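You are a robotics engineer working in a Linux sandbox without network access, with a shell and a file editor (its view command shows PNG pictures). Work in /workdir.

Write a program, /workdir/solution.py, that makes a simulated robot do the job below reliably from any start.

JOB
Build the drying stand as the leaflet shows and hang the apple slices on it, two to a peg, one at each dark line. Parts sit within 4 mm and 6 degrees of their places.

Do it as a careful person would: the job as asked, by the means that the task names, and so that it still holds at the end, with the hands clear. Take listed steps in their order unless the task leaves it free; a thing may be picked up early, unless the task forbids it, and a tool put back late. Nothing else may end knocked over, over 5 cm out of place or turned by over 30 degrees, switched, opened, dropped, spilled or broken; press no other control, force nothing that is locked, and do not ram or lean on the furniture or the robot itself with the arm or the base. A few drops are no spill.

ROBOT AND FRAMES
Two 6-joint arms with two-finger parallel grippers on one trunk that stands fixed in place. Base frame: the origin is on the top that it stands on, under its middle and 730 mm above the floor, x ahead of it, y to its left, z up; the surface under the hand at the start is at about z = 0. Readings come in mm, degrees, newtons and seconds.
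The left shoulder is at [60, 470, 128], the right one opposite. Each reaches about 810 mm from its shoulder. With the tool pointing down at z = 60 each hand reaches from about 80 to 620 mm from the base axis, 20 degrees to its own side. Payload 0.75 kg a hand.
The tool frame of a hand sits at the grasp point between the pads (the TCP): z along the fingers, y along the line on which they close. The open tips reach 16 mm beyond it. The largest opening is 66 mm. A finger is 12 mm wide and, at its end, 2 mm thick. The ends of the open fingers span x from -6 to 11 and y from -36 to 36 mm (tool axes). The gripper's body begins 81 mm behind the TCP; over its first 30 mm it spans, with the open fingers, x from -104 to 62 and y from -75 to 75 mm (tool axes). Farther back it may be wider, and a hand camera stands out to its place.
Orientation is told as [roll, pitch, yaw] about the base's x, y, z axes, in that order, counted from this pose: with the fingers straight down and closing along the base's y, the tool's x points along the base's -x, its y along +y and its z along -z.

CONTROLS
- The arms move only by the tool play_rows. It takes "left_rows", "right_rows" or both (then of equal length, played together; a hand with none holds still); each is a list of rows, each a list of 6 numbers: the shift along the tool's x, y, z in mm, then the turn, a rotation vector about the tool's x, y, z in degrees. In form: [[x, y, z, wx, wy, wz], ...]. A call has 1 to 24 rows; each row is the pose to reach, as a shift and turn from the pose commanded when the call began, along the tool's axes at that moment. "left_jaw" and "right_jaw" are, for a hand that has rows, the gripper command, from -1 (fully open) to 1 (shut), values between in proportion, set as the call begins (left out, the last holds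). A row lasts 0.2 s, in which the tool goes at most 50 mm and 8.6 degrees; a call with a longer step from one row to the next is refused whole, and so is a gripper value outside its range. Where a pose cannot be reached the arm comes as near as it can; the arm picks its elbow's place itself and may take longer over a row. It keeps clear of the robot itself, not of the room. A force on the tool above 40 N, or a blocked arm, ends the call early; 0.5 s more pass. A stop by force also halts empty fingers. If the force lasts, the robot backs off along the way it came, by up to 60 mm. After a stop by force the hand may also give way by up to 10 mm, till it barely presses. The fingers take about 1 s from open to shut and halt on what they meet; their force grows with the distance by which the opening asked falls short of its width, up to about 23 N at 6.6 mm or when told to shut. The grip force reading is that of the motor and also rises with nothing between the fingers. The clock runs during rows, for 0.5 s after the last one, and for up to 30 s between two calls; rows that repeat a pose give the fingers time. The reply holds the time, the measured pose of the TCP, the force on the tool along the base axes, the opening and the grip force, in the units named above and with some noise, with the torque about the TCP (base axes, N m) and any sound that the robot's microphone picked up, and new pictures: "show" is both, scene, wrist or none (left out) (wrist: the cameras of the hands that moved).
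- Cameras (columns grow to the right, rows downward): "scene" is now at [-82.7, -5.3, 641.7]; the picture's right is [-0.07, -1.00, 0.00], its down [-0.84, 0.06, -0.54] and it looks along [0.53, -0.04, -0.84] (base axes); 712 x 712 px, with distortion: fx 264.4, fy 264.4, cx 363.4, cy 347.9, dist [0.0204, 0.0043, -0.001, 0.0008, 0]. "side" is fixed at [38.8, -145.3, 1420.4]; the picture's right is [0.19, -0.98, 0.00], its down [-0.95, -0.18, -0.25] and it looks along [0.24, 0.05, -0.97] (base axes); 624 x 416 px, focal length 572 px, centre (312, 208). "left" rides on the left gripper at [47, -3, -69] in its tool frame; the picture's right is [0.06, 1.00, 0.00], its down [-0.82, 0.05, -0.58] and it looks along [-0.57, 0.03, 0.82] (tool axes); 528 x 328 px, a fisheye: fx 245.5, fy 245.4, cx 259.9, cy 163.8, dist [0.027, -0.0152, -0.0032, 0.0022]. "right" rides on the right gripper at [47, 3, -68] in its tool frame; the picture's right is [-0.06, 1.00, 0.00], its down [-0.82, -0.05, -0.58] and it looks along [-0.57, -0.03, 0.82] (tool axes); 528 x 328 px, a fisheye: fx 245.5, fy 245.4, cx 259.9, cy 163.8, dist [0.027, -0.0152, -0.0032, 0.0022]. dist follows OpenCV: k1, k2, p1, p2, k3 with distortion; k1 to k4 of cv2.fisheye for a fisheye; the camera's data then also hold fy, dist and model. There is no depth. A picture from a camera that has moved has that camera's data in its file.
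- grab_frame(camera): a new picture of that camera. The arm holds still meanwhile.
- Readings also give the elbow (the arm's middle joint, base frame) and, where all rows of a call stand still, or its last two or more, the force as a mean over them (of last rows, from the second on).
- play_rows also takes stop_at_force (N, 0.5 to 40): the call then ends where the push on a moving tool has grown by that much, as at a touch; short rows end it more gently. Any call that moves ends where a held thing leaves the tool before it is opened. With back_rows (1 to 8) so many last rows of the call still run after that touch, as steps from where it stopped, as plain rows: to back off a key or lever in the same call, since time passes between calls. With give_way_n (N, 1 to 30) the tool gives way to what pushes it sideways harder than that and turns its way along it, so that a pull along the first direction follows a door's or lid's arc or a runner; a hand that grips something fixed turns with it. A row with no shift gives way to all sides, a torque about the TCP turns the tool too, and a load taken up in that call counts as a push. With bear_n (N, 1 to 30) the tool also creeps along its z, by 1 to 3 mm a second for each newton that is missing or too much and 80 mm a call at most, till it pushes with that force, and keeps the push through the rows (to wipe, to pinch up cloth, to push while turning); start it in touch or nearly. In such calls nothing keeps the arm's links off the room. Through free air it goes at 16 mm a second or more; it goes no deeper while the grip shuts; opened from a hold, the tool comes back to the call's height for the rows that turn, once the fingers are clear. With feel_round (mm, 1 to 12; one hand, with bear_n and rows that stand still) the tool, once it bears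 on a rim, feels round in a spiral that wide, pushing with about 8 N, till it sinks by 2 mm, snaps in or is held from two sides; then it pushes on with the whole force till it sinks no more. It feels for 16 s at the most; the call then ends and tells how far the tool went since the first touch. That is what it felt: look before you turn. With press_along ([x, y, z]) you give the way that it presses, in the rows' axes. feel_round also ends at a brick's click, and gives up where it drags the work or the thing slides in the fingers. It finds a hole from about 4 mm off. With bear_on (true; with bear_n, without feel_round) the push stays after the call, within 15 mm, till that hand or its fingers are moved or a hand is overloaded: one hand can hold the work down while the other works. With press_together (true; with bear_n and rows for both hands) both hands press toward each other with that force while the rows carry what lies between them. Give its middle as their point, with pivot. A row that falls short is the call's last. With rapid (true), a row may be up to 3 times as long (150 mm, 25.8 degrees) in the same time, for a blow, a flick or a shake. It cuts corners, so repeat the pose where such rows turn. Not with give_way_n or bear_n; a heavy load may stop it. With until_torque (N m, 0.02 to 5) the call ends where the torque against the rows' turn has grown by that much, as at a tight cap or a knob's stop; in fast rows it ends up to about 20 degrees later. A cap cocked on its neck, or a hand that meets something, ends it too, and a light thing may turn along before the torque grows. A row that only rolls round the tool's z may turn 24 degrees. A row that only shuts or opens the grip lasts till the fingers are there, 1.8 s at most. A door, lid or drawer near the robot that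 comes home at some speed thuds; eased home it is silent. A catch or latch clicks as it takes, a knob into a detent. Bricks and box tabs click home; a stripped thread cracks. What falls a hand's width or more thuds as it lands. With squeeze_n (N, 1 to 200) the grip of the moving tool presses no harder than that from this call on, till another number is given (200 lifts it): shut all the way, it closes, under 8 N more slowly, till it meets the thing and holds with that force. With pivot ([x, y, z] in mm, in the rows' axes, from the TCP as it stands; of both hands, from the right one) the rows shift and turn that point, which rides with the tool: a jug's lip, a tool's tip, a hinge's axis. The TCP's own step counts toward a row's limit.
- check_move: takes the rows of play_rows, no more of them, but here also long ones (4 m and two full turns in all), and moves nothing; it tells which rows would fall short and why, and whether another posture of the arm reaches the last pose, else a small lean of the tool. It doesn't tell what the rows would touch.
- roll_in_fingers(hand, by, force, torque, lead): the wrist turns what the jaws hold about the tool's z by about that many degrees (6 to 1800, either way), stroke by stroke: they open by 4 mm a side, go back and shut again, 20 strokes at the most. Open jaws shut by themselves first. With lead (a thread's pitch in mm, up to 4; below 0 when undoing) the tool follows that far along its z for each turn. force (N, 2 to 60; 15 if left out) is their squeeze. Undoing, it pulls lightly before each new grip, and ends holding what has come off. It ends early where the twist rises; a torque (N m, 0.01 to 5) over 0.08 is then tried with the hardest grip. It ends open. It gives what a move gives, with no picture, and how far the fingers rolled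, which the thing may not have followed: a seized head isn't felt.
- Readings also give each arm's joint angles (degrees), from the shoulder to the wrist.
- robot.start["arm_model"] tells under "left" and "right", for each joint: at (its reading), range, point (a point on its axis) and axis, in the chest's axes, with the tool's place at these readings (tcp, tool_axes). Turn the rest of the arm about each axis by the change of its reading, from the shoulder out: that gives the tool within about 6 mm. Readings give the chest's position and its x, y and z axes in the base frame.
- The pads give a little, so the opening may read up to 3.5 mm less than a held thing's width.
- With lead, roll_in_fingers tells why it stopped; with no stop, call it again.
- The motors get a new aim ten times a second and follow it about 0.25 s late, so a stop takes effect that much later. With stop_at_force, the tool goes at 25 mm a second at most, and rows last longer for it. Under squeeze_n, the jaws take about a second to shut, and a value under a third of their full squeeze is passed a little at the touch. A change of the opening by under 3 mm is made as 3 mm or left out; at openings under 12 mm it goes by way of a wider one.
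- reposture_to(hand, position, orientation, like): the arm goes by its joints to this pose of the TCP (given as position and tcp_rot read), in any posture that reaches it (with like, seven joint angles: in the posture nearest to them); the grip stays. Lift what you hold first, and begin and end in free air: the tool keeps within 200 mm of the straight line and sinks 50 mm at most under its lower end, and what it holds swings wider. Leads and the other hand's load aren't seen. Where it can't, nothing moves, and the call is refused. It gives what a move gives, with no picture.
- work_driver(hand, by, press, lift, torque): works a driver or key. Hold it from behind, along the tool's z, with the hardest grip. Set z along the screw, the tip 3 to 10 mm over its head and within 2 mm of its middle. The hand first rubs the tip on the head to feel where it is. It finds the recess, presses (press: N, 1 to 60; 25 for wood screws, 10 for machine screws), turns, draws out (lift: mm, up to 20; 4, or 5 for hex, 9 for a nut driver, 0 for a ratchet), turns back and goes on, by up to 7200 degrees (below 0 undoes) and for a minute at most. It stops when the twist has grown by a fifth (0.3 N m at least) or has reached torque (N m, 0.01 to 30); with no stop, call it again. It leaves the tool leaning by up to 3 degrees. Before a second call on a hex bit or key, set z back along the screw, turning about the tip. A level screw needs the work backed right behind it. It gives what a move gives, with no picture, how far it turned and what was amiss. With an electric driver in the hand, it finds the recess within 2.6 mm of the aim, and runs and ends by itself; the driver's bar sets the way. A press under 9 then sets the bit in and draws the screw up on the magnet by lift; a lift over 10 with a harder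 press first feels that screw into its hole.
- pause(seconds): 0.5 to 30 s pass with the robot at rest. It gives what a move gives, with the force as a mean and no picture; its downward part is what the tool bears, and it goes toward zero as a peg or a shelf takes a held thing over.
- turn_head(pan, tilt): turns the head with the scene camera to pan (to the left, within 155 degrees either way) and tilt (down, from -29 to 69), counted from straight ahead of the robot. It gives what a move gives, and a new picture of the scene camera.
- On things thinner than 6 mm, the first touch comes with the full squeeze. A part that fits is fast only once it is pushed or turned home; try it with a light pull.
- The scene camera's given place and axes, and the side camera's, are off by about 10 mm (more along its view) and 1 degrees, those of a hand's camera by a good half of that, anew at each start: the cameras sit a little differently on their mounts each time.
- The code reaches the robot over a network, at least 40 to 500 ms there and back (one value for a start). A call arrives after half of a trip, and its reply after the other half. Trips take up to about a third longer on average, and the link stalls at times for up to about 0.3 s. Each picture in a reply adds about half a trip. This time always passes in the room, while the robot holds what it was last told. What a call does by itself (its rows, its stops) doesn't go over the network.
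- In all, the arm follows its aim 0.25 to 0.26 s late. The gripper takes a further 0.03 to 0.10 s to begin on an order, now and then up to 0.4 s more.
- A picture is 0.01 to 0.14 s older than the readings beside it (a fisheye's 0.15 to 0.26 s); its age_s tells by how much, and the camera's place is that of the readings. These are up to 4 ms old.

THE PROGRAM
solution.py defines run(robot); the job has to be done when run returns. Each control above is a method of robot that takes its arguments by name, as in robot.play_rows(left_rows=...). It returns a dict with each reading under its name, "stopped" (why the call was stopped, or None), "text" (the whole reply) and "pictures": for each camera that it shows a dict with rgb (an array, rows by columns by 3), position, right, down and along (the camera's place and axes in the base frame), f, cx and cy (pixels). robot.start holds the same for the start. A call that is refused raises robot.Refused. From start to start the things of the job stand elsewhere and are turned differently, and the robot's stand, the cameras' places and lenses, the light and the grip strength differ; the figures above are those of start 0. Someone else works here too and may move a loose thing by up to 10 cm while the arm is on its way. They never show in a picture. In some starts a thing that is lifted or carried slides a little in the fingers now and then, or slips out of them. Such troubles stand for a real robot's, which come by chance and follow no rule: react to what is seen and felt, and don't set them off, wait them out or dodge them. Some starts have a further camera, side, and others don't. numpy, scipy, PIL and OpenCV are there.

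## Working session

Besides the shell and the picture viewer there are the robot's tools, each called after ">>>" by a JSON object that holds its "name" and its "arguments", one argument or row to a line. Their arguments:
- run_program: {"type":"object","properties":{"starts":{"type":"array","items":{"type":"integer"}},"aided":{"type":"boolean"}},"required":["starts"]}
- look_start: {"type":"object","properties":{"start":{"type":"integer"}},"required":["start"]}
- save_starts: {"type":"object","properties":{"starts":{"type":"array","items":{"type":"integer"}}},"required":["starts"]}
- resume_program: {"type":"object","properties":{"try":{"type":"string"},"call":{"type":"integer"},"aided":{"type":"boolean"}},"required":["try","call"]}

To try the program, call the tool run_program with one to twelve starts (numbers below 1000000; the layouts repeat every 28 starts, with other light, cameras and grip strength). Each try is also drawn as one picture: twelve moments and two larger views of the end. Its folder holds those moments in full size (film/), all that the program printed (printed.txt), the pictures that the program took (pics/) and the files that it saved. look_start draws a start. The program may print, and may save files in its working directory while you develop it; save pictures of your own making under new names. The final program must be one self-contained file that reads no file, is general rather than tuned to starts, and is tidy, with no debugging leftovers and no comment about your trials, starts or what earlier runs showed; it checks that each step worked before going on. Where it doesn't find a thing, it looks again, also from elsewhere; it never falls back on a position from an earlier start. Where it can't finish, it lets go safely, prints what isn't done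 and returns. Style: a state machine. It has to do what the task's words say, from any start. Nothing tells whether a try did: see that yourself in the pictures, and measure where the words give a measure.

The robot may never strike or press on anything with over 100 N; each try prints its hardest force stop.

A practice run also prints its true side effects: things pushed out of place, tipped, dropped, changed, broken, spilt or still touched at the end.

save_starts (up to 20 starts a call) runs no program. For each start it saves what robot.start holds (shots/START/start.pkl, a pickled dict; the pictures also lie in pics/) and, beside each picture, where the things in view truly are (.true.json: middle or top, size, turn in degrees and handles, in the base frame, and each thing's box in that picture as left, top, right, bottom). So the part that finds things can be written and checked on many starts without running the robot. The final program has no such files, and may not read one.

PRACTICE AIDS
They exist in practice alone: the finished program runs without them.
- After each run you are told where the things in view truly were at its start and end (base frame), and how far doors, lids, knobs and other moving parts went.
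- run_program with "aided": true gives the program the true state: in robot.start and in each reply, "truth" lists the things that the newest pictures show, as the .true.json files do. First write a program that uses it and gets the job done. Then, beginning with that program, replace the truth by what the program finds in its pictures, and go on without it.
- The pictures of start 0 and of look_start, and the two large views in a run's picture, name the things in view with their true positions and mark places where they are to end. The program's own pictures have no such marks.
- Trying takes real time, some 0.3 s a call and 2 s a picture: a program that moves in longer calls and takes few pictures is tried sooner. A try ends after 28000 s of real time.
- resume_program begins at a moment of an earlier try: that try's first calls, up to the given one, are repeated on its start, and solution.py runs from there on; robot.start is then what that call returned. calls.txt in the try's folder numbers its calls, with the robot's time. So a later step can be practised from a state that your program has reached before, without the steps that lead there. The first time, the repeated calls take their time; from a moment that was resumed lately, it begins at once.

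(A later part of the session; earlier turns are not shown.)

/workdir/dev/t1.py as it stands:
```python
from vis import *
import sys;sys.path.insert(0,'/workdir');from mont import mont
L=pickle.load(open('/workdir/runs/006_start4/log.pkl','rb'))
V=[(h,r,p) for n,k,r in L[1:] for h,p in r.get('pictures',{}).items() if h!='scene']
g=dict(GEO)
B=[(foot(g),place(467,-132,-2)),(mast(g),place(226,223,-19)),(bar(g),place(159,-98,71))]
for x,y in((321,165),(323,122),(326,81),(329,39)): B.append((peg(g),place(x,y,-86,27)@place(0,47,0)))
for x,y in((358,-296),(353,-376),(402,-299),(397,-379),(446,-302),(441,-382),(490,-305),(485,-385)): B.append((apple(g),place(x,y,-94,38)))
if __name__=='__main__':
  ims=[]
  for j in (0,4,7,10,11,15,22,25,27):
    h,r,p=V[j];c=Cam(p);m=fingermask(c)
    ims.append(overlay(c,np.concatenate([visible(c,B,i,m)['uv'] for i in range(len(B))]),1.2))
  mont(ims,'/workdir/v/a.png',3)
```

View /workdir/v/a.png

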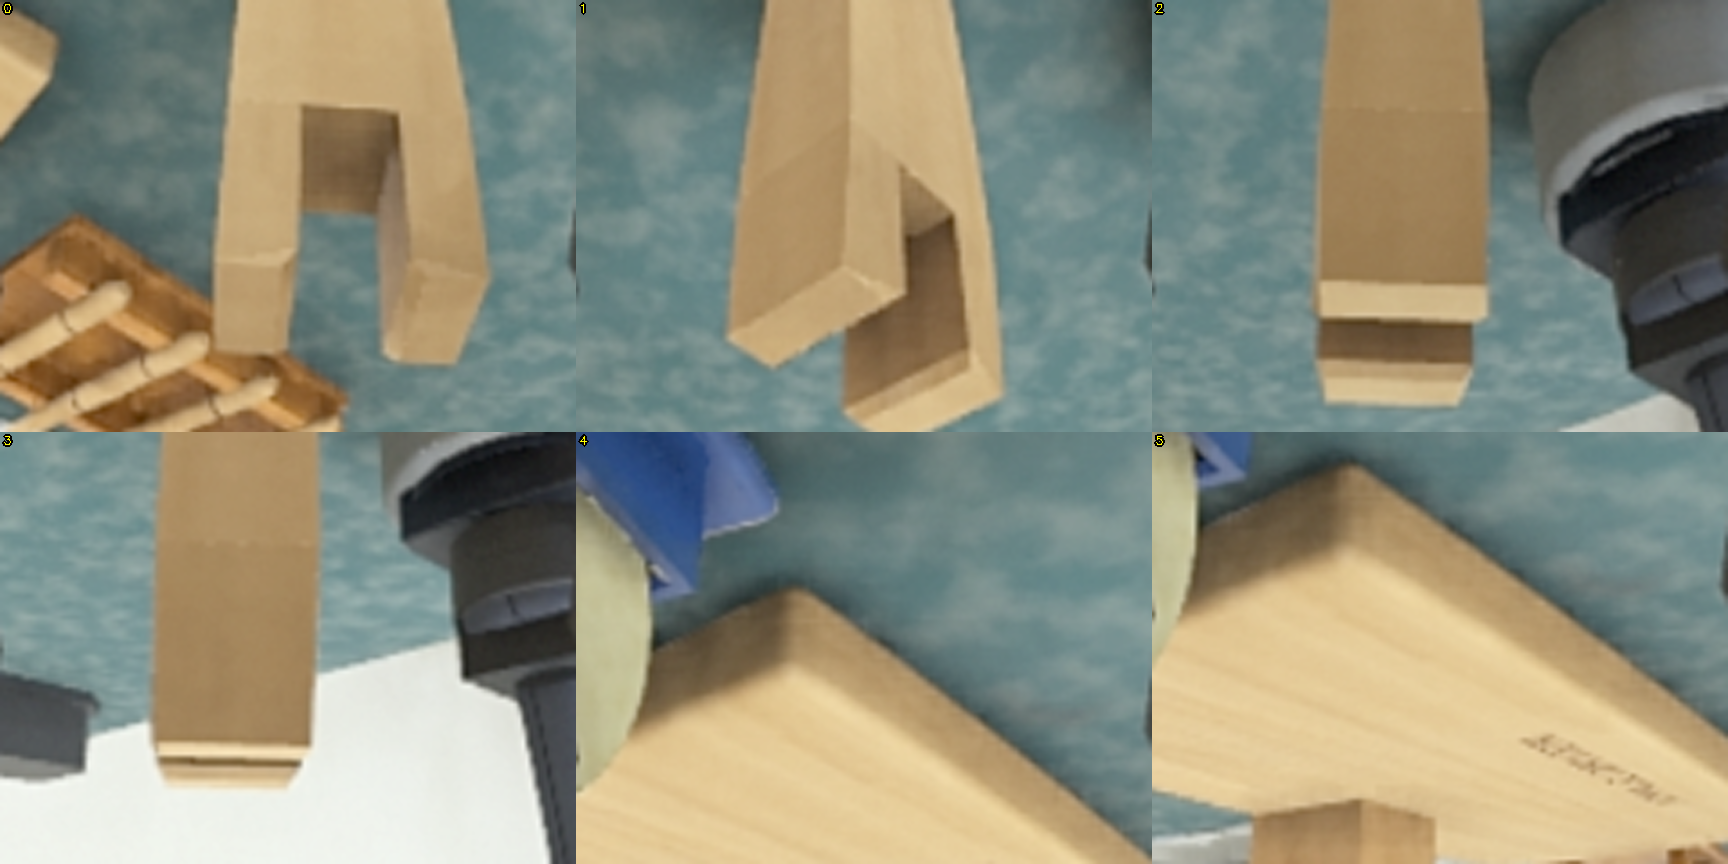

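```bash
cd /workdir; ls; wc -l dev/*.py; cat dev/base.py
```

```text
dev
mont.py
pics
runs
shots
solution.py
start0
v
  131 dev/base.py
   14 dev/t1.py
   16 dev/t2.py
   48 dev/t3.py
  224 dev/vis.py
  433 total
import numpy as np, pickle
from scipy.spatial.transform import Rotation as Rot
R0=np.diag([-1.,1,-1])
def rpy(r): return Rot.from_euler('xyz',r,degrees=True).as_matrix()@R0
def T(R,p):
    M=np.eye(4);M[:3,:3]=R;M[:3,3]=p;return M
def inv(M): return T(M[:3,:3].T,-M[:3,:3].T@M[:3,3])
def pose(r,h): return T(rpy(r[h+'_tcp_rot']),r[h+'_position'])
def rv(R): return Rot.from_matrix(R).as_rotvec()
def ex(v): return Rot.from_rotvec(v).as_matrix()
class X:
    def __init__(s,robot):
        s.r=robot; s.last=robot.start; s.log=[('start',{},s.strip(robot.start))]
        s.cmd={h:pose(s.last,h) for h in('left','right')}
    def strip(s,r): return {k:v for k,v in r.items()}
    def call(s,name,**k):
        r=getattr(s.r,name)(**k); s.log.append((name,k,s.strip(r)))
        if 'left_position' in r: s.last=r
        return r
    def go(s,h,M,step=35,ang=7,hold=0,**k):
        A=s.cmd[h]; D=inv(A)@M; w=rv(D[:3,:3])
        n=int(max(1,np.ceil(np.linalg.norm(D[:3,3])/step),np.ceil(np.degrees(np.linalg.norm(w))/ang)))
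        P=[A@T(ex(w*i/n),D[:3,3]*i/n) for i in range(1,n+1)]+[M]*hold
        while P:
            part,P=P[:24],P[24:]
            rows=[]
            for Q in part:
                E=inv(s.cmd[h])@Q; rows.append([*map(float,E[:3,3]),*map(float,np.degrees(rv(E[:3,:3])))])
            kk=dict(k)
            if P: kk.pop('show',None)
            r=s.call('play_rows',**{h+'_rows':rows},**kk)
            s.cmd[h]=part[-1]
            if r['stopped']: print('STOP',r['stopped']);break
        return r
    def save(s,n='log.pkl'): pickle.dump(s.log,open(n,'wb'))
def camlook(eye,target,up,h):
    """tool pose with the camera at eye, looking at target; picture's up = up"""
    sg=1 if h=='left' else -1
    C=np.array([[0.06*sg,1,0],[-0.82,0.05*sg,-0.58],[-0.57,0.03*sg,0.82]]).T
    u,_,vt=np.linalg.svd(C);C=u@vt
    a=np.array(target,float)-eye;a/=np.linalg.norm(a)
    d=-np.array(up,float);d-=a*(a@d);d/=np.linalg.norm(d)
    return T(np.c_[np.cross(d,a),d,a],eye)@inv(T(C,[47,-3*sg,-69]))
class Cam:
    def __init__(s,p,M=None):
        s.p=p; s.rgb=p['rgb']; s.f=p['f']; s.fy=p.get('fy',p['f']); s.c=np.array([p['cx'],p['cy']])
        s.model=p.get('model'); s.d=np.array(p.get('dist',[0]*5),float)
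        if M is None:
            u,_,vt=np.linalg.svd(np.c_[p['right'],p['down'],p['along']]); M=T(u@vt,p['position'])
        s.M=M
    def pix(s,P):
        P=np.asarray(P,float); d=s.d
        if s.model=='fisheye':
            r=np.hypot(P[...,0],P[...,1])+1e-9; t=np.arctan2(r,P[...,2]); t2=t*t
            k=t*(1+t2*(d[0]+t2*(d[1]+t2*(d[2]+t2*d[3]))))/r
            x,y=P[...,0]*k,P[...,1]*k
        else:
            z=np.maximum(P[...,2],1e-3);x,y=P[...,0]/z,P[...,1]/z; r2=x*x+y*y
            k=1+r2*(d[0]+r2*(d[1]+r2*d[4]))
            x,y=x*k+2*d[2]*x*y+d[3]*(r2+2*x*x),y*k+d[2]*(r2+2*y*y)+2*d[3]*x*y
        return np.stack([x*s.f,y*s.fy],-1)+s.c
    def proj(s,P): return s.pix((np.asarray(P,float)-s.M[:3,3])@s.M[:3,:3])
    def rayc(s,uv):
        uv=np.asarray(uv,float); m=(uv-s.c)/[s.f,s.fy]; d=s.d
        if s.model=='fisheye':
            r=np.linalg.norm(m,axis=-1)+1e-9; t=r.copy()
            for _ in range(8):
                t2=t*t; t=r/(1+t2*(d[0]+t2*(d[1]+t2*(d[2]+t2*d[3]))))
            return np.concatenate([m*(np.sin(t)/r)[...,None],np.cos(t)[...,None]],-1)
        q=m.copy()
        for _ in range(12):
            v=np.concatenate([q,np.ones_like(q[...,:1])],-1); q=q+(uv-s.pix(v))/[s.f,s.fy]*0.8
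        v=np.concatenate([q,np.ones_like(q[...,:1])],-1)
        return v/np.linalg.norm(v,axis=-1,keepdims=True)
    def ray(s,uv): return s.rayc(uv)@s.M[:3,:3].T
    def plane(s,uv,z=0):
        r=s.ray(uv); return s.M[:3,3]+r*((z-s.M[2,3])/r[...,2])[...,None]
def Rz(a): c,s=np.cos(a),np.sin(a); return np.array([[c,-s,0],[s,c,0],[0,0,1.]])
def Ry(a): c,s=np.cos(a),np.sin(a); return np.array([[c,0,s],[0,1.,0],[-s,0,c]])
def Rx(a): c,s=np.cos(a),np.sin(a); return np.array([[1.,0,0],[0,c,-s],[0,s,c]])
LO=np.radians([-175,-104,2,-175,-105,-175]);HI=np.radians([175,70,178,175,126,175])
TOOL=np.array([[0,0,1.],[0,1,0],[-1,0,0]])
def joints(r,h): return np.radians(np.delete(r[h+'_joint angles'],2))
def fk(h,q,G=(300,59.55,300,199.8,128.)):
    sg=1 if h=='right' else -1
    p=np.array([60,-470.*sg,G[4]]);R=Rz(sg*q[0])@Ry(q[1])
    p=p+R@[G[1],0,G[0]];R=R@Ry(q[2]-np.pi/2)
    p=p+R@[G[2],0,0];R=R@Rx(sg*q[3])@Ry(q[4])@Rx(sg*q[5])
    return T(R@TOOL,p+R[:,0]*G[3])
def ik(h,M,near=None,G=(300,59.55,300,199.8,128.)):
    sg=1 if h=='right' else -1
    w=M[:3,3]-M[:3,2]*G[3]-[60,-470.*sg,G[4]]
    a=np.hypot(G[0],G[1]);off=np.arctan2(G[1],G[0]);d=np.linalg.norm(w)
    c=(d*d-a*a-G[2]**2)/(2*a*G[2])
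    if abs(c)>1: return None
    e=np.arccos(c);az=np.arctan2(w[1],w[0])
    q1=np.arctan2(np.hypot(w[0],w[1]),w[2])-np.arctan2(G[2]*np.sin(e),a+G[2]*c)-off
    q2=e+off
    W=(Rz(az)@Ry(q1+q2-np.pi/2)).T@M[:3,:3]@TOOL.T
    b=np.arccos(np.clip(W[0,0],-1,1));r=np.arctan2(W[1,0],-W[2,0]);t=np.arctan2(W[0,1],W[0,2])
    wrap=lambda x:(x+np.pi)%(2*np.pi)-np.pi
    S=[np.array([sg*az,q1,q2,sg*r,b,sg*t]),np.array([sg*az,q1,q2,sg*wrap(r+np.pi),-b,sg*wrap(t+np.pi)])]
    if near is None: return S[0]
    return min(S,key=lambda q:abs(q[3]-near[3]))
def feasible(h,M,near=None,m=3):
    q=ik(h,M,near)
    return q is not None and np.all(q>LO+np.radians(m)) and np.all(q<HI-np.radians(m)) and q[2]>np.radians(24)
class X2(X):
    def rep(s,h,M):
        e=Rot.from_matrix(M[:3,:3]@R0).as_euler('xyz',degrees=True)
        q=np.degrees(ik(h,M))
        r=s.call('reposture_to',hand=h,position=[float(v) for v in M[:3,3]],orientation=[float(v) for v in e],like=[float(v) for v in np.insert(q,2,0)])
        s.cmd[h]=M; s.log[-1][1]['cmd']=M; return r
    def go(s,h,M,**k):
        if not feasible(h,M): print('infeasible',h,M[:3,3].round(),None if ik(h,M) is None else np.degrees(ik(h,M)).round()); return s.last
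        r=X.go(s,h,M,**k); s.log[-1][1]['cmd']=M
        bad=[kk for kk in r if 'out of reach' in kk]
        if bad or r['stopped']:
            print(bad and r[bad[0]]); s.cmd[h]=pose(r,h)
        return r
    def via(s,h,M,z,**k):
        A=s.cmd[h].copy();A[2,3]=max(A[2,3],z);B=M.copy();B[2,3]=max(B[2,3],z)
        if not feasible(h,M): print('infeasible',h,M[:3,3].round(),None if ik(h,M) is None else np.degrees(ik(h,M)).round()); return s.last
        s.go(h,A);s.go(h,B);return s.go(h,M,**k)
def around(c,az,el,dist,h,lift=12):
    """camera at azimuth az / elevation el from c, c is shown `lift` degrees above the picture's middle"""
    a,e=np.radians([az,el]);c=np.array(c,float)
    eye=c+dist*np.array([np.cos(a)*np.cos(e),np.sin(a)*np.cos(e),np.sin(e)])
    e2=e-np.radians(lift); d=-np.array([np.cos(a)*np.cos(e2),np.sin(a)*np.cos(e2),np.sin(e2)])
    up=-np.array([-np.cos(a)*np.sin(e2),-np.sin(a)*np.sin(e2),np.cos(e2)])
    return camlook(eye,eye+d,up,h)
```

```bash
cd /workdir; cat dev/vis.py; cat dev/t3.py; cat solution.py
```

```text
import numpy as np, cv2
from base import *
from scipy.spatial import cKDTree
WOOD,TABLE,REST,BLUE,FLESH,PEEL,DARK,NONE=range(8)
class Shape:
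    def __init__(s,mat=WOOD,counts=None):
        s.mat=mat;s.boxes=[];s.rounds=[];s.P=[];s.D=[];s.tag=[];s.rim=[];s.counts=counts;s.n=[];s.names=[];s.kind=[];s.S=[];s.O=[]
    def count(s,n):
        if s.counts is not None: n=s.counts[len(s.n)]
        s.n.append(n);return n
    def box(s,x0,x1,y0,y1,z0,z1): s.boxes.append([min(x0,x1),min(y0,y1),min(z0,z1),max(x0,x1),max(y0,y1),max(z0,z1)])
    def add(s,P,D,name,kind,rim=0,slope=0,out=0):
        s.O.append(out*np.ones((len(P),3)))
        n=len(P);s.P.append(P);s.D.append(D*np.ones((n,3)));s.tag.append(np.full(n,len(s.names)));s.names.append(name);s.kind.append(np.full(n,kind));s.rim.append(rim*np.ones(n));s.S.append(slope*np.ones(n))
    def line(s,A,B,name='',kind=0,trim=1.5,r=0,out=0):
        A=np.array(A,float);B=np.array(B,float);L=np.linalg.norm(B-A);n=s.count(max(1,int((L-2*trim)/1.5)+1))
        t=np.linspace(trim/L,1-trim/L,n) if n>1 else np.array([.5])
        s.add(A+t[:,None]*(B-A),(B-A)/L,name,kind,r,0,np.array(out))
    def soft(s,x0,x1,y0,y1,z0,z1,r,name):
        lo=np.array([x0,y0,z0])+r;hi=np.array([x1,y1,z1])-r;e=r*.3
        s.box(x0+e,x1-e,y0+e,y1-e,z0+e,z1-e)
        for a in range(3):
            b,c=(a+1)%3,(a+2)%3
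            for i in(-1,1):
                for j in(-1,1):
                    A=lo.copy();A[b]=(hi if i>0 else lo)[b];A[c]=(hi if j>0 else lo)[c];B=A.copy();B[a]=hi[a];o=np.zeros(3);o[b]=i;o[c]=j
                    s.line(A,B,name,r=r,out=o)
    def rect(s,x0,x1,y0,y1,z,name,**k):
        C=[(x0,y0,z),(x1,y0,z),(x1,y1,z),(x0,y1,z)]
        for i in range(4): s.line(C[i],C[(i+1)%4],name,**k)
    def posts(s,x0,x1,y0,y1,z0,z1,name):
        for x in(x0,x1):
            for y in(y0,y1): s.line((x,y,z0),(x,y,z1),name)
    def circle(s,x,y,z,r,name,kind=0):
        n=s.count(max(16,int(2*np.pi*r/1.2)));a=np.arange(n)*2*np.pi/n
        s.add(np.c_[x+r*np.cos(a),np.full(n,y),z+r*np.sin(a)],np.c_[-np.sin(a),np.zeros(n),np.cos(a)],name,kind)
    def tube(s,y0,y1,r0,r1,name,trim=1):
        n=s.count(max(1,int((abs(y1-y0)-2*trim)/1.5)+1));t=np.linspace(trim,abs(y1-y0)-trim,n)/abs(y1-y0) if n>1 else np.array([.5])
        for sg in(1,-1): s.add(np.c_[np.zeros(n),y0+t*(y1-y0),np.zeros(n)],np.array([0,1.,0]),name,0,sg*(r0+t*(r1-r0)),(r1-r0)/(y1-y0))
    def done(s):
        for k in('P','D','tag','rim','kind','S','O'): setattr(s,k,np.concatenate(getattr(s,k)))
        s.boxes=np.array(s.boxes,float).reshape(-1,6);return s
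    def edges(s,eye):
        P=s.P.copy();D=s.D.copy();m=s.rim!=0;ok=np.ones(len(P),bool)
        if m.any():
            r=np.abs(s.rim[m]);e=eye-P[m];h=(e*D[m]).sum(1);e-=h[:,None]*D[m];d=np.linalg.norm(e,axis=1);e/=d[:,None]
            u=np.cross(D[m],e);O=s.O[m];u*=np.where(O.any(1),np.sign((u*O).sum(1)),np.sign(s.rim[m]))[:,None]
            c=(r+s.S[m]*h)/d;n=e*c[:,None]+u*np.sqrt(np.maximum(1-c*c,0))[:,None]
            ok[m]=(abs(c)<1)&((n*O).min(1)>=0);P[m]+=r[:,None]*n;D[m]+=s.S[m][:,None]*n
        s.ok=ok
        return P,D
    def cast(s,o,d,shrink=0):
        t=np.full(len(d),np.inf);d=np.where(np.abs(d)<1e-9,1e-9,d)
        if len(s.boxes):
            a=(s.boxes[None,:,:3]+shrink-o)/d[:,None];b=(s.boxes[None,:,3:]-shrink-o)/d[:,None]
            t0=np.minimum(a,b).max(2);t1=np.maximum(a,b).min(2)
            t=np.where((t0<t1)&(t0>0),t0,np.inf).min(1)
        A=d[:,0]**2+d[:,2]**2;B=o[0]*d[:,0]+o[2]*d[:,2];C=o[0]**2+o[2]**2
        for y0,y1,r,ri in s.rounds:
            a=(y0+shrink-o[1])/d[:,1];b=(y1-shrink-o[1])/d[:,1]
            q=B*B-A*(C-(r-shrink)**2);w=np.sqrt(np.maximum(q,0))
            t0=np.maximum(np.minimum(a,b),(-B-w)/A);t1=np.minimum(np.maximum(a,b),(-B+w)/A)
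            if ri:
                w=np.sqrt(np.maximum(B*B-A*(C-(ri+shrink)**2),0));t0=np.where((t0>(-B-w)/A)&(t0<(-B+w)/A),(-B+w)/A,t0)
            t=np.minimum(t,np.where((q>0)&(t0<t1)&(t0>0),t0,np.inf))
        return t
def foot(g,counts=None):
    s=Shape(WOOD,counts);h,cy,ox,oy,ix,iy,top=[g[k] for k in('board','cy','ox','oy','ix','iy','top')];X,Y=g['fx'],g['fy']
    s.soft(-X,X,-Y,Y,0,h,g['fr'],'board')
    s.box(-ox,-ix,cy-oy,cy+oy,0,top);s.box(ix,ox,cy-oy,cy+oy,0,top);s.box(-ox,ox,cy-oy,cy-iy,0,top);s.box(-ox,ox,cy+iy,cy+oy,0,top)
    s.rect(-ox,ox,cy-oy,cy+oy,top,'stop');s.posts(-ox,ox,cy-oy,cy+oy,h,top,'spost');s.rect(-ix,ix,cy-iy,cy+iy,top,'mouth')
    return s.done()
def mast(g,counts=None):
    s=Shape(WOOD,counts);H,f,w,c=g['mh'],g['floor'],g['slot'],g['mouth'];X,Y=g['mx'],g['my']
    s.box(-X,X,-Y,Y,0,f);s.rect(-X,X,-Y,Y,0,'bot');s.posts(-X,X,-Y,Y,0,H,'post')
    for k in(-1,1):
        s.box(-X,X,k*w,k*Y,0,H-4);s.box(-X,X,k*c,k*Y,0,H);s.rect(-X,X,k*c,k*Y,H,'top')
        s.line((k*X,-w,f),(k*X,w,f),'floor')
    s.posts(-X,X,-w,w,f,H-4,'slot')
    return s.done()
def bar(g,counts=None):
    s=Shape(WOOD,counts);L,Y,H,wx,wy=g['bl'],g['by'],g['bh'],g['wx'],g['wy']
    s.box(-wx-1,wx+1,-wy,wy,0,H)
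    for k in(-1,1):
        s.box(k*wx,k*L,-Y,Y,0,H);s.posts(k*wx,k*L,-Y,Y,0,H,'post')
        for z in(0,H):
            s.line((-wx,k*wy,z),(wx,k*wy,z),'waist');s.line((k*L,-Y,z),(k*L,Y,z),'end')
            for j in(-1,1):
                s.line((k*wx,j*Y,z),(k*L,j*Y,z),'long');s.line((k*wx,j*wy,z),(k*wx,j*Y,z),'step')
        for j in(-1,1):
            for x in(g['h1'],g['h2']): s.circle(k*x,j*Y,g['hz'],g['hr'],'hole',1)
    return s.done()
def peg(g,counts=None):
    """along y, origin at the shoulder, tenon towards +y"""
    s=Shape(WOOD,counts);r,rt,L,Lt=g['pr'],g['tr'],g['pl'],g['tl']
    s.rounds=[(-L+g['cone'],0,r,0),(-1,Lt-g['tc'],rt,0),(-L,-L+g['cone']+1,g['er'],0),(0,Lt,g['te'],0)]
    s.tube(-L+g['cone'],0,r,r,'body');s.tube(0,Lt-g['tc'],rt,rt,'tenon');s.tube(-L,-L+g['cone'],g['er'],r,'cone');s.tube(Lt-g['tc'],Lt,rt,g['te'],'tcone',trim=.7)
    s.circle(0,Lt,0,g['te'],'tip');s.circle(0,-L,0,g['er'],'end');s.circle(0,0,0,r,'shoulder')
    for y in(g['l1'],g['l2']): s.circle(0,-y,0,r,'line',2)
    return s.done()
def apple(g,counts=None):
    s=Shape(FLESH,counts);R,r,t=g['ar'],g['ah'],g['at']
    s.rounds=[(-t,t,R,r)];s.tube(-t,t,R,R,'rim')
    for k in(-1,1): s.circle(0,k*t,0,R,'out');s.circle(0,k*t,0,r,'in')
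    return s.done()
def rest(g,counts=None):
    s=Shape(REST,counts);s.soft(-g['rx'],g['rx'],-g['ry'],g['ry'],0,g['rz'],2,'plate')
    for k in(-1,1):
        y0,y1=sorted((k*g['r0'],k*g['r1']));s.box(-g['rl'],g['rl'],y0,y1,0,21)
        for x0,x1 in((-g['rl'],-63-g['rg']),(-63+g['rg'],-21-g['rg']),(-21+g['rg'],21-g['rg']),(21+g['rg'],63-g['rg']),(63+g['rg'],g['rl'])):
            s.soft(x0,x1,y0,y1,16,28,1,'tooth')
    return s.done()
def rack(g,counts=None):
    s=Shape(BLUE,counts);s.soft(-g['kx'],g['kx'],-g['ky'],g['ky'],0,g['kz'],1.5,'plate')
    for x in(-40,40):
        for y in(-66,-22,22,66): s.box(x-g['kw'],x+g['kw'],y-g['kt'],y+g['kt'],0,24);s.rect(x-g['kw'],x+g['kw'],y-g['kt'],y+g['kt'],24,'slot')
    return s.done()
GEO=dict(fr=2.5,rx=85,ry=50,rz=8,r0=33,r1=43,rl=85,rg=7,kx=80,ky=85,kz=7,kw=35,kt=9,board=18,cy=55,ox=23,oy=29,ix=14.5,iy=20.5,top=58,fx=160,fy=85,mh=145,floor=115,slot=7.6,mouth=9,mx=12,my=18,bl=150,by=12,bh=30,wx=13,wy=7,h1=40,h2=120,hz=15,hr=4,
 pr=5.5,tr=3.8,pl=114,tl=20,cone=8,er=2.5,tc=3,te=2,l1=35,l2=83,ar=31,ah=11,at=4)
def place(x,y,yaw,z=0): return T(Rz(np.radians(yaw)),[x,y,z])
def apply(M,P): return P@M[:3,:3].T+M[:3,3]
def castall(bodies,o,d,shrink=0):
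    t=np.where(d[:,2]<-1e-6,(-shrink-o[2])/np.minimum(d[:,2],-1e-6),np.inf);who=np.full(len(d),-1)
    for i,(sh,M) in enumerate(bodies):
        u=sh.cast((o-M[:3,3])@M[:3,:3],d@M[:3,:3],shrink);m=u<t;t[m]=u[m];who[m]=i
    return t,who
def visible(cam,bodies,i,mask=None,gap=3.5):
    sh,M=bodies[i];o=cam.M[:3,3];P,D=sh.edges((o-M[:3,3])@M[:3,:3]);W=apply(M,P)
    C=(W-o)@cam.M[:3,:3];uv=cam.pix(C);h,w=cam.rgb.shape[:2]
    tan=cam.pix(C+D@M[:3,:3].T@cam.M[:3,:3]*.5)-uv;L=np.linalg.norm(tan,axis=1)+1e-9;tan/=L[:,None]
    ok=sh.ok&(C[:,2]>8)&(uv[:,0]>3)&(uv[:,0]<w-4)&(uv[:,1]>3)&(uv[:,1]<h-4)
    ok&=np.arange(len(P))%np.maximum(1,np.round(gap/(3*L))).astype(int)==0
    k=np.nonzero(ok)[0]
    if mask is not None: k=k[mask[uv[k,1].astype(int),uv[k,0].astype(int)]==0]
    d=W[k]-o;r=np.linalg.norm(d,axis=1);t,_=castall(bodies,o,d/r[:,None],.25);k=k[t>r-.3]
    n=tan[k]@np.array([[0,1.],[-1,0]])
    a=castall(bodies,o,cam.ray(uv[k]-n*1.5))[1];b=castall(bodies,o,cam.ray(uv[k]+n*1.5))[1]
    flip=(a!=i)&(b==i);n[flip]*=-1;other=np.where(flip,a,b)
    return dict(k=k,uv=uv[k],n=n,other=other,sil=(other==-1)&(sh.mat!=BLUE),kind=sh.kind[k],P=P[k])
def measure(img,v,R,sig=None):
    """strongest edge along each normal; returns offset, strength"""
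    s=np.arange(-R-3,R+3.1,.5);t=np.array([-2,-1,0,1,2.]);n=v['n'];tan=n@np.array([[0,-1.],[1,0]])
    G=v['uv'][:,None,None]+s[None,:,None,None]*n[:,None,None]+t[None,None,:,None]*tan[:,None,None]
    G=G.astype(np.float32).reshape(len(n),-1,2)
    I=cv2.remap(img,G[...,0],G[...,1],cv2.INTER_LINEAR,borderMode=cv2.BORDER_REPLICATE).reshape(len(n),len(s),len(t),3).mean(2)
    g=(I[:,4:]-I[:,:-4])[:,2:-2];mag=np.linalg.norm(g,axis=2)
    inner=I[:,:-8];outer=I[:,8:];warm=lambda c:(c[...,0]-c[...,2])/(c[...,0]+c[...,2]+10)
    sil=v['sil'][:,None]
    mag=np.where(sil,mag*np.clip((warm(inner)-warm(outer))/.15,0,1),mag)
    val=((I[:,:-8]+I[:,8:])/2-I[:,4:-4]).sum(2)
    mag=np.where((v['kind']==2)[:,None],np.maximum(val,0)*.6,mag)
    s=s[4:-4];pk=(mag[:,1:-1]>=mag[:,:-2])&(mag[:,1:-1]>mag[:,2:])
    sc=np.sqrt(mag[:,1:-1])*pk*np.exp(-.5*(s[1:-1]/(sig or R*.7))**2);j=sc.argmax(1)+1;r=np.arange(len(j))
    a,b,c=mag[r,j-1],mag[r,j],mag[r,j+1];off=s[j]+np.clip(.25*(a-c)/np.minimum(a-2*b+c,-1e-6),-.3,.3)
    return off,b*(sc.max(1)>0)
def fingermask(cam):
    g=cv2.GaussianBlur(cam.rgb,(0,0),1.5).astype(float)
    m=((g.max(2)<60)&(np.ptp(g,axis=2)<10)).astype(np.uint8);m=cv2.morphologyEx(m,cv2.MORPH_OPEN,np.ones((5,5)))
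    return cv2.dilate(m,np.ones((11,11)))
def overlay(cam,pts,sc=2,cols=None):
    im=cv2.resize((255*(cam.rgb[...,::-1]/255.)**.7).astype(np.uint8),None,fx=sc,fy=sc,interpolation=cv2.INTER_CUBIC)
    for i,p in enumerate(pts):
        cv2.circle(im,tuple(((p+.5)*sc*16-8).astype(int)),12,(0,0,255) if cols is None else cols[i],-1,cv2.LINE_AA,4)
    return im
def skew(v): return np.cross(np.eye(3),v)
def twist(x): return T(ex(x[3:]),x[:3])
def untwist(M): return np.r_[M[:3,3],rv(M[:3,:3])]
def adj(M):
    R=M[:3,:3];A=np.zeros((6,6));A[:3,:3]=A[3:,3:]=R;A[:3,3:]=skew(M[:3,3])@R;return A
def pixjac(cam,C):
    """d pixel / d twist applied to the points in the camera frame"""
    u=cam.pix(C);A=np.stack([(cam.pix(C+e*.01)-u)/.01 for e in np.eye(3)],2)
    return np.concatenate([A,np.cross(C[:,None],A)],2)
def maps(cam):
    if hasattr(cam,'maps'): return cam.maps
    I=cv2.GaussianBlur(cam.rgb.astype(np.float32),(0,0),1.0)
    w=np.clip(((I[...,0]-I[...,2])/(I[...,0]+I[...,2]+10)-.05)/.2,0,1)
    L=np.log(I+12);gx=cv2.Sobel(L,-1,1,0)/8;gy=cv2.Sobel(L,-1,0,1)/8;wx=cv2.Sobel(w,-1,1,0)/8;wy=cv2.Sobel(w,-1,0,1)/8
    ii=np.sqrt((gx*gx+gy*gy).sum(2))+1e-6;wi=np.hypot(wx,wy)+1e-6
    A=[];B=[]
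    for a in np.arange(16)*np.pi/8:
        c,s=np.float32(np.cos(a)),np.float32(np.sin(a))
        d=np.maximum(-(wx*c+wy*s),0);A.append(np.minimum(d/.15,1)*(d/wi)**6)
        if a<3.1: d=np.sqrt(((gx*c+gy*s)**2).sum(2));B.append(np.clip((d-.012)/.05,0,1)*(d/ii)**6*.6)
    M=A+B;cam.maps={}
    for s in(8,4,2,1): cam.maps[s]=np.stack([cv2.GaussianBlur(m,(0,0),s*.8)*(1+s*.5) for m in M])
    return cam.maps
rng=np.random.default_rng(0)
def coarse(cam,uv,n,sil,J,S,N=1500):
    Mp=maps(cam);a=np.round(np.arctan2(n[:,1],n[:,0])/(np.pi/8)).astype(int);ch=np.where(sil,a%16,16+a%8)
    Lc=np.linalg.cholesky(S+1e-12*np.eye(6));A=(J@Lc).astype(np.float32);h,w=cam.rgb.shape[:2]
    def score(Z,s):
        p=uv[:,:,None]+A@Z.T.astype(np.float32)
        v=Mp[s][ch[:,None],np.clip(p[:,1]+.5,0,h-1).astype(int),np.clip(p[:,0]+.5,0,w-1).astype(int)]
        return v.mean(0)-.004*(Z*Z).sum(1)
    H=np.einsum('nia,nib->ab',A,A)/len(uv);ev,U=np.linalg.eigh(H)
    Z=rng.normal(size=(N,6))*1.2;Z[0]=0
    for s in(8,4,4,2,2,1,1):
        sc=score(Z,s);top=Z[np.argsort(-sc)[:25]]
        step=U*np.minimum(.5,s*.45/np.sqrt(ev+1e-9))
        Z=np.r_[top,np.repeat(top,24,0)+rng.normal(size=(600,6))@step.T]
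    return Lc@top[0],sc.max()
def gather(cam,B,idx,mask):
    V=[visible(cam,B,i,mask) for i in idx]
    v={k:np.concatenate([x[k] for x in V]) for k in V[0]};v['body']=np.concatenate([np.full(len(x['k']),i) for i,x in zip(idx,V)])
    v['C']=apply(inv(cam.M),np.concatenate([apply(B[i][1],x['P']) for i,x in zip(idx,V)]))
    return v
def crowded(v):
    pr=cKDTree(v['uv']).query_pairs(5.5,output_type='ndarray');c=np.zeros(len(v['uv']),bool)
    a,b=pr.T;d=np.abs(((v['uv'][a]-v['uv'][b])*v['n'][a]).sum(1))
    m=(np.abs((v['n'][a]*v['n'][b]).sum(1))>.9)&(d>1)&(d<4);c[a[m]]=True;c[b[m]]=True;return c
def fitcam(cam,B,idx,S,mask):
    img=cam.rgb.astype(np.float32);M0=cam.M.copy()
    v=gather(cam,B,idx,mask);J=pixjac(cam,v['C']);k=np.arange(len(J))[::max(1,len(J)//250)]
    x,sc=coarse(cam,v['uv'][k],v['n'][k],v['sil'][k],J[k],S)
    Si=np.linalg.inv(S)
    for R in(6,4,3,2,2):
        cam.M=M0@inv(twist(x));v=gather(cam,B,idx,mask);Jn=np.einsum('ni,nia->na',v['n'],pixjac(cam,v['C']))
        off,st=measure(img,v,R);w0=np.minimum(st/25,1)**2*np.where(crowded(v),.1,1);d=np.zeros(6)
        for _ in range(5):
            r=off-Jn@d;w=w0/(1+(r/(R*.25))**2)
            d=np.linalg.solve(Jn.T*w@Jn+Si,Jn.T*w@off-Si@x)
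        x=untwist(twist(d)@twist(x))
    cam.M=M0@inv(twist(x));return sc,np.sqrt((w*r*r).sum()/w.sum()),w.sum(),len(w)
from t1 import *
np.set_printoptions(precision=2,suppress=True,linewidth=200)
D=pickle.load(open('/workdir/v/cams.pkl','rb'))
g.update(pickle.load(open('/workdir/v/cams2.pkl','rb'))[1]);g.update(fy=85);B+=[(rest(g),place(315,101,-86)),(rack(g),place(422,-341,-94))];D={j:(M,idx+([15] if 3 in idx else [])+([16] if 7 in idx else [])) for j,(M,idx) in D.items()}
mk=[foot,mast,bar]+[peg]*4+[apple]*8+[rest,rack]
cams={j:(Cam(V[j][2],M),None,idx) for j,(M,idx) in D.items()}
cams={j:(c,fingermask(c),idx) for j,(c,m,idx) in cams.items()}
keys=[k for k in g if k not in('fx','fy','bl','bh')]
Ms=[b[1] for b in B]
for i in range(3,7): Ms[i]=Ms[i]@place(0,-2,0)
M0s=list(Ms)
nb=len(B);nk=len(keys);N=nk+6*nb+6*len(cams)+8
for it,R in enumerate((5,4,4,3,3,2,2,2)):
    sh={f:f(g) for f in set(mk)};B=[(sh[f],M) for f,M in zip(mk,Ms)]
    pert={k:{f:f({**g,k:g[k]+.01},sh[f].n) for f in sh} for k in keys}
    rows=[];offs=[];ws=[];tags=[]
    for ci,(j,(c,m,idx)) in enumerate(cams.items()):
        v=gather(c,B,idx,m);Jn=np.einsum('ni,nia->na',v['n'],pixjac(c,v['C']));off,st=measure(c.rgb.astype(np.float32),v,R)
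        w=np.minimum(st/25,1)**2*np.where(crowded(v),.02,1)*np.minimum(1,(200/np.linalg.norm(v['C'],axis=1))**2)
        J=np.zeros((len(w),N));J[:,nk+6*nb+6*ci:nk+6*nb+6*ci+6]=Jn;e=((v['uv']-c.c)*v['n']).sum(1);o=-8 if j<20 else -4;J[:,o]=e/100;J[:,o+1]=e*((v['uv']-c.c)**2).sum(1)/245**2/100;J[:,o+2]=v['n'][:,0];J[:,o+3]=v['n'][:,1]
        tg=np.empty(len(w),object)
        for i in idx:
            s=v['body']==i;X=inv(c.M)@Ms[i];J[s,nk+6*i:nk+6*i+6]=Jn[s]@adj(X);eye=inv(X)[:3,3];P0=B[i][0].edges(eye)[0][v['k'][s]]
            tg[s]=[mk[i].__name__+' '+B[i][0].names[t]+(' sil' if o!=i else '') for t,o in zip(B[i][0].tag[v['k'][s]],v['other'][s])]
            for a,k in enumerate(keys):
                dP=(pert[k][mk[i]].edges(eye)[0][v['k'][s]]-P0)/.01
                J[s,a]=(Jn[s,:3]*(dP@X[:3,:3].T)).sum(1)
        rows.append(J);offs.append(off);ws.append(w);tags.append(tg)
    J=np.concatenate(rows);off=np.concatenate(offs);w0=np.concatenate(ws);tags=np.concatenate(tags)
    pr=np.full(N,1e-4);pr[:nk]=.5;x0=np.zeros(N);pr[-8:]=1e9 if it<7 else 1e-3
    for i in range(nb):
        sg=[.5,.5,.001,1e-5,1e-5,.008] if i<3 or i>14 else [.5,.5,.02,.001 if i<7 else .01,1e-4,.01]
        pr[nk+6*i:nk+6*i+6]=.1/np.array(sg)**2;x0[nk+6*i:nk+6*i+6]=untwist(inv(M0s[i])@Ms[i])
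    d=np.zeros(N)
    for _ in range(4):
        r=off-J@d;w=w0/(1+(r/(R*.3))**2);d=np.linalg.solve(J.T*w@J+np.diag(pr),J.T*w@off-pr*x0)
    for a,k in enumerate(keys): g[k]+=d[a]
    for i in range(nb): Ms[i]=Ms[i]@twist(d[nk+6*i:nk+6*i+6])
    for ci,(j,(c,m,idx)) in enumerate(cams.items()): c.M=c.M@inv(twist(d[nk+6*nb+6*ci:nk+6*nb+6*ci+6]))
    print(it,np.sqrt((w*r*r).sum()/w.sum()),'focal',d[-8:])
print({k:round(float(x),2) for k,x in g.items()})
for t in sorted(set(tags)):
    s=tags==t;print(f'{t} {s.sum()} {w[s].mean():.2f} {np.average(r[s],weights=w[s]+1e-9):.2f} {np.sqrt(np.average(r[s]**2,weights=w[s]+1e-9)):.2f}',end=' | ')
print()
for M in Ms: print(M[:3,3],Rot.from_matrix(M[:3,:3]).as_euler('xyz',degrees=True))
pickle.dump(({j:c.M for j,(c,m,idx) in cams.items()},g,Ms),open('/workdir/v/cams3.pkl','wb'))
B=[(f(g),M) for f,M in zip(mk,Ms)]
mont([overlay(cams[j][0],gather(cams[j][0],B,cams[j][2],cams[j][1])['uv'],4)[y:y+600,x:x+900] for j,x,y in((25,500,100),(22,300,50),(30,700,250),(16,600,200))],'/workdir/v/a.png',2)
import sys,os
sys.path.insert(0,'/workdir/dev')
from base import *
def run(robot):
    x=X2(robot)
    x.rep('left',T(rpy([0,0,0]),[330,420,260]))
    x.rep('right',T(rpy([0,0,0]),[330,-420,260]))
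    def v(h,c,az,el,d,z=200,lift=12):
        M=around(c,az,el,d,h,lift)
        if feasible(h,M): r=x.via(h,M,z,hold=3,show='wrist')
        else: print('skip',c,az,el)
    h='right'
    m=np.array([129,-4,140])
    v(h,m,220,35,125,220,5);v(h,m,265,40,125,190,5);v(h,m,310,30,125,190,5);v(h,m,310,12,135,170,0);v(h,m,265,10,135,150,0)
    v(h,[230,-335,10],230,30,150,200);v(h,[250,-335,10],272,22,160,60,5)
    c=np.array([330,-176,30])
    rs=np.random.default_rng(1);n=0
    while n<30:
        M=around(c+rs.uniform(-40,40,3)*[1,1,0],rs.uniform(130,400),rs.uniform(35,100),rs.uniform(190,330),h,rs.uniform(5,20))
        if not feasible(h,M,m=8) or M[2,3]<110 or np.linalg.norm(M[:2,3]-m[:2])<200: continue
        q0=ik(h,x.cmd[h]);q1=ik(h,M)
        if n and np.abs(q1-q0).max()>1.3: continue
        if n==0: x.go(h,T(x.cmd[h][:3,:3],x.cmd[h][:3,3]+[0,0,120]))
        x.rep(h,M);x.go(h,M,hold=3,show='wrist');n+=1
    M=around(c,215,60,200,h);x.rep(h,M);q=ik(h,M)
    for j in range(6):
        for sg in(1,-1):
            d=np.zeros(6);d[j]=sg*np.radians(4);x.go(h,fk(h,q+d));x.go(h,M,hold=3,show='wrist')
    for t in(.5,.5,1,2,4,8): x.call('pause',seconds=t)
    for ax in range(3):
        for sg in (1,1,1,1,1,1,-1,-1,-1,-1,-1,-1):
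            M=M.copy();M[ax,3]+=sg*1.5;x.go(h,M,hold=2)
    x.save()
```

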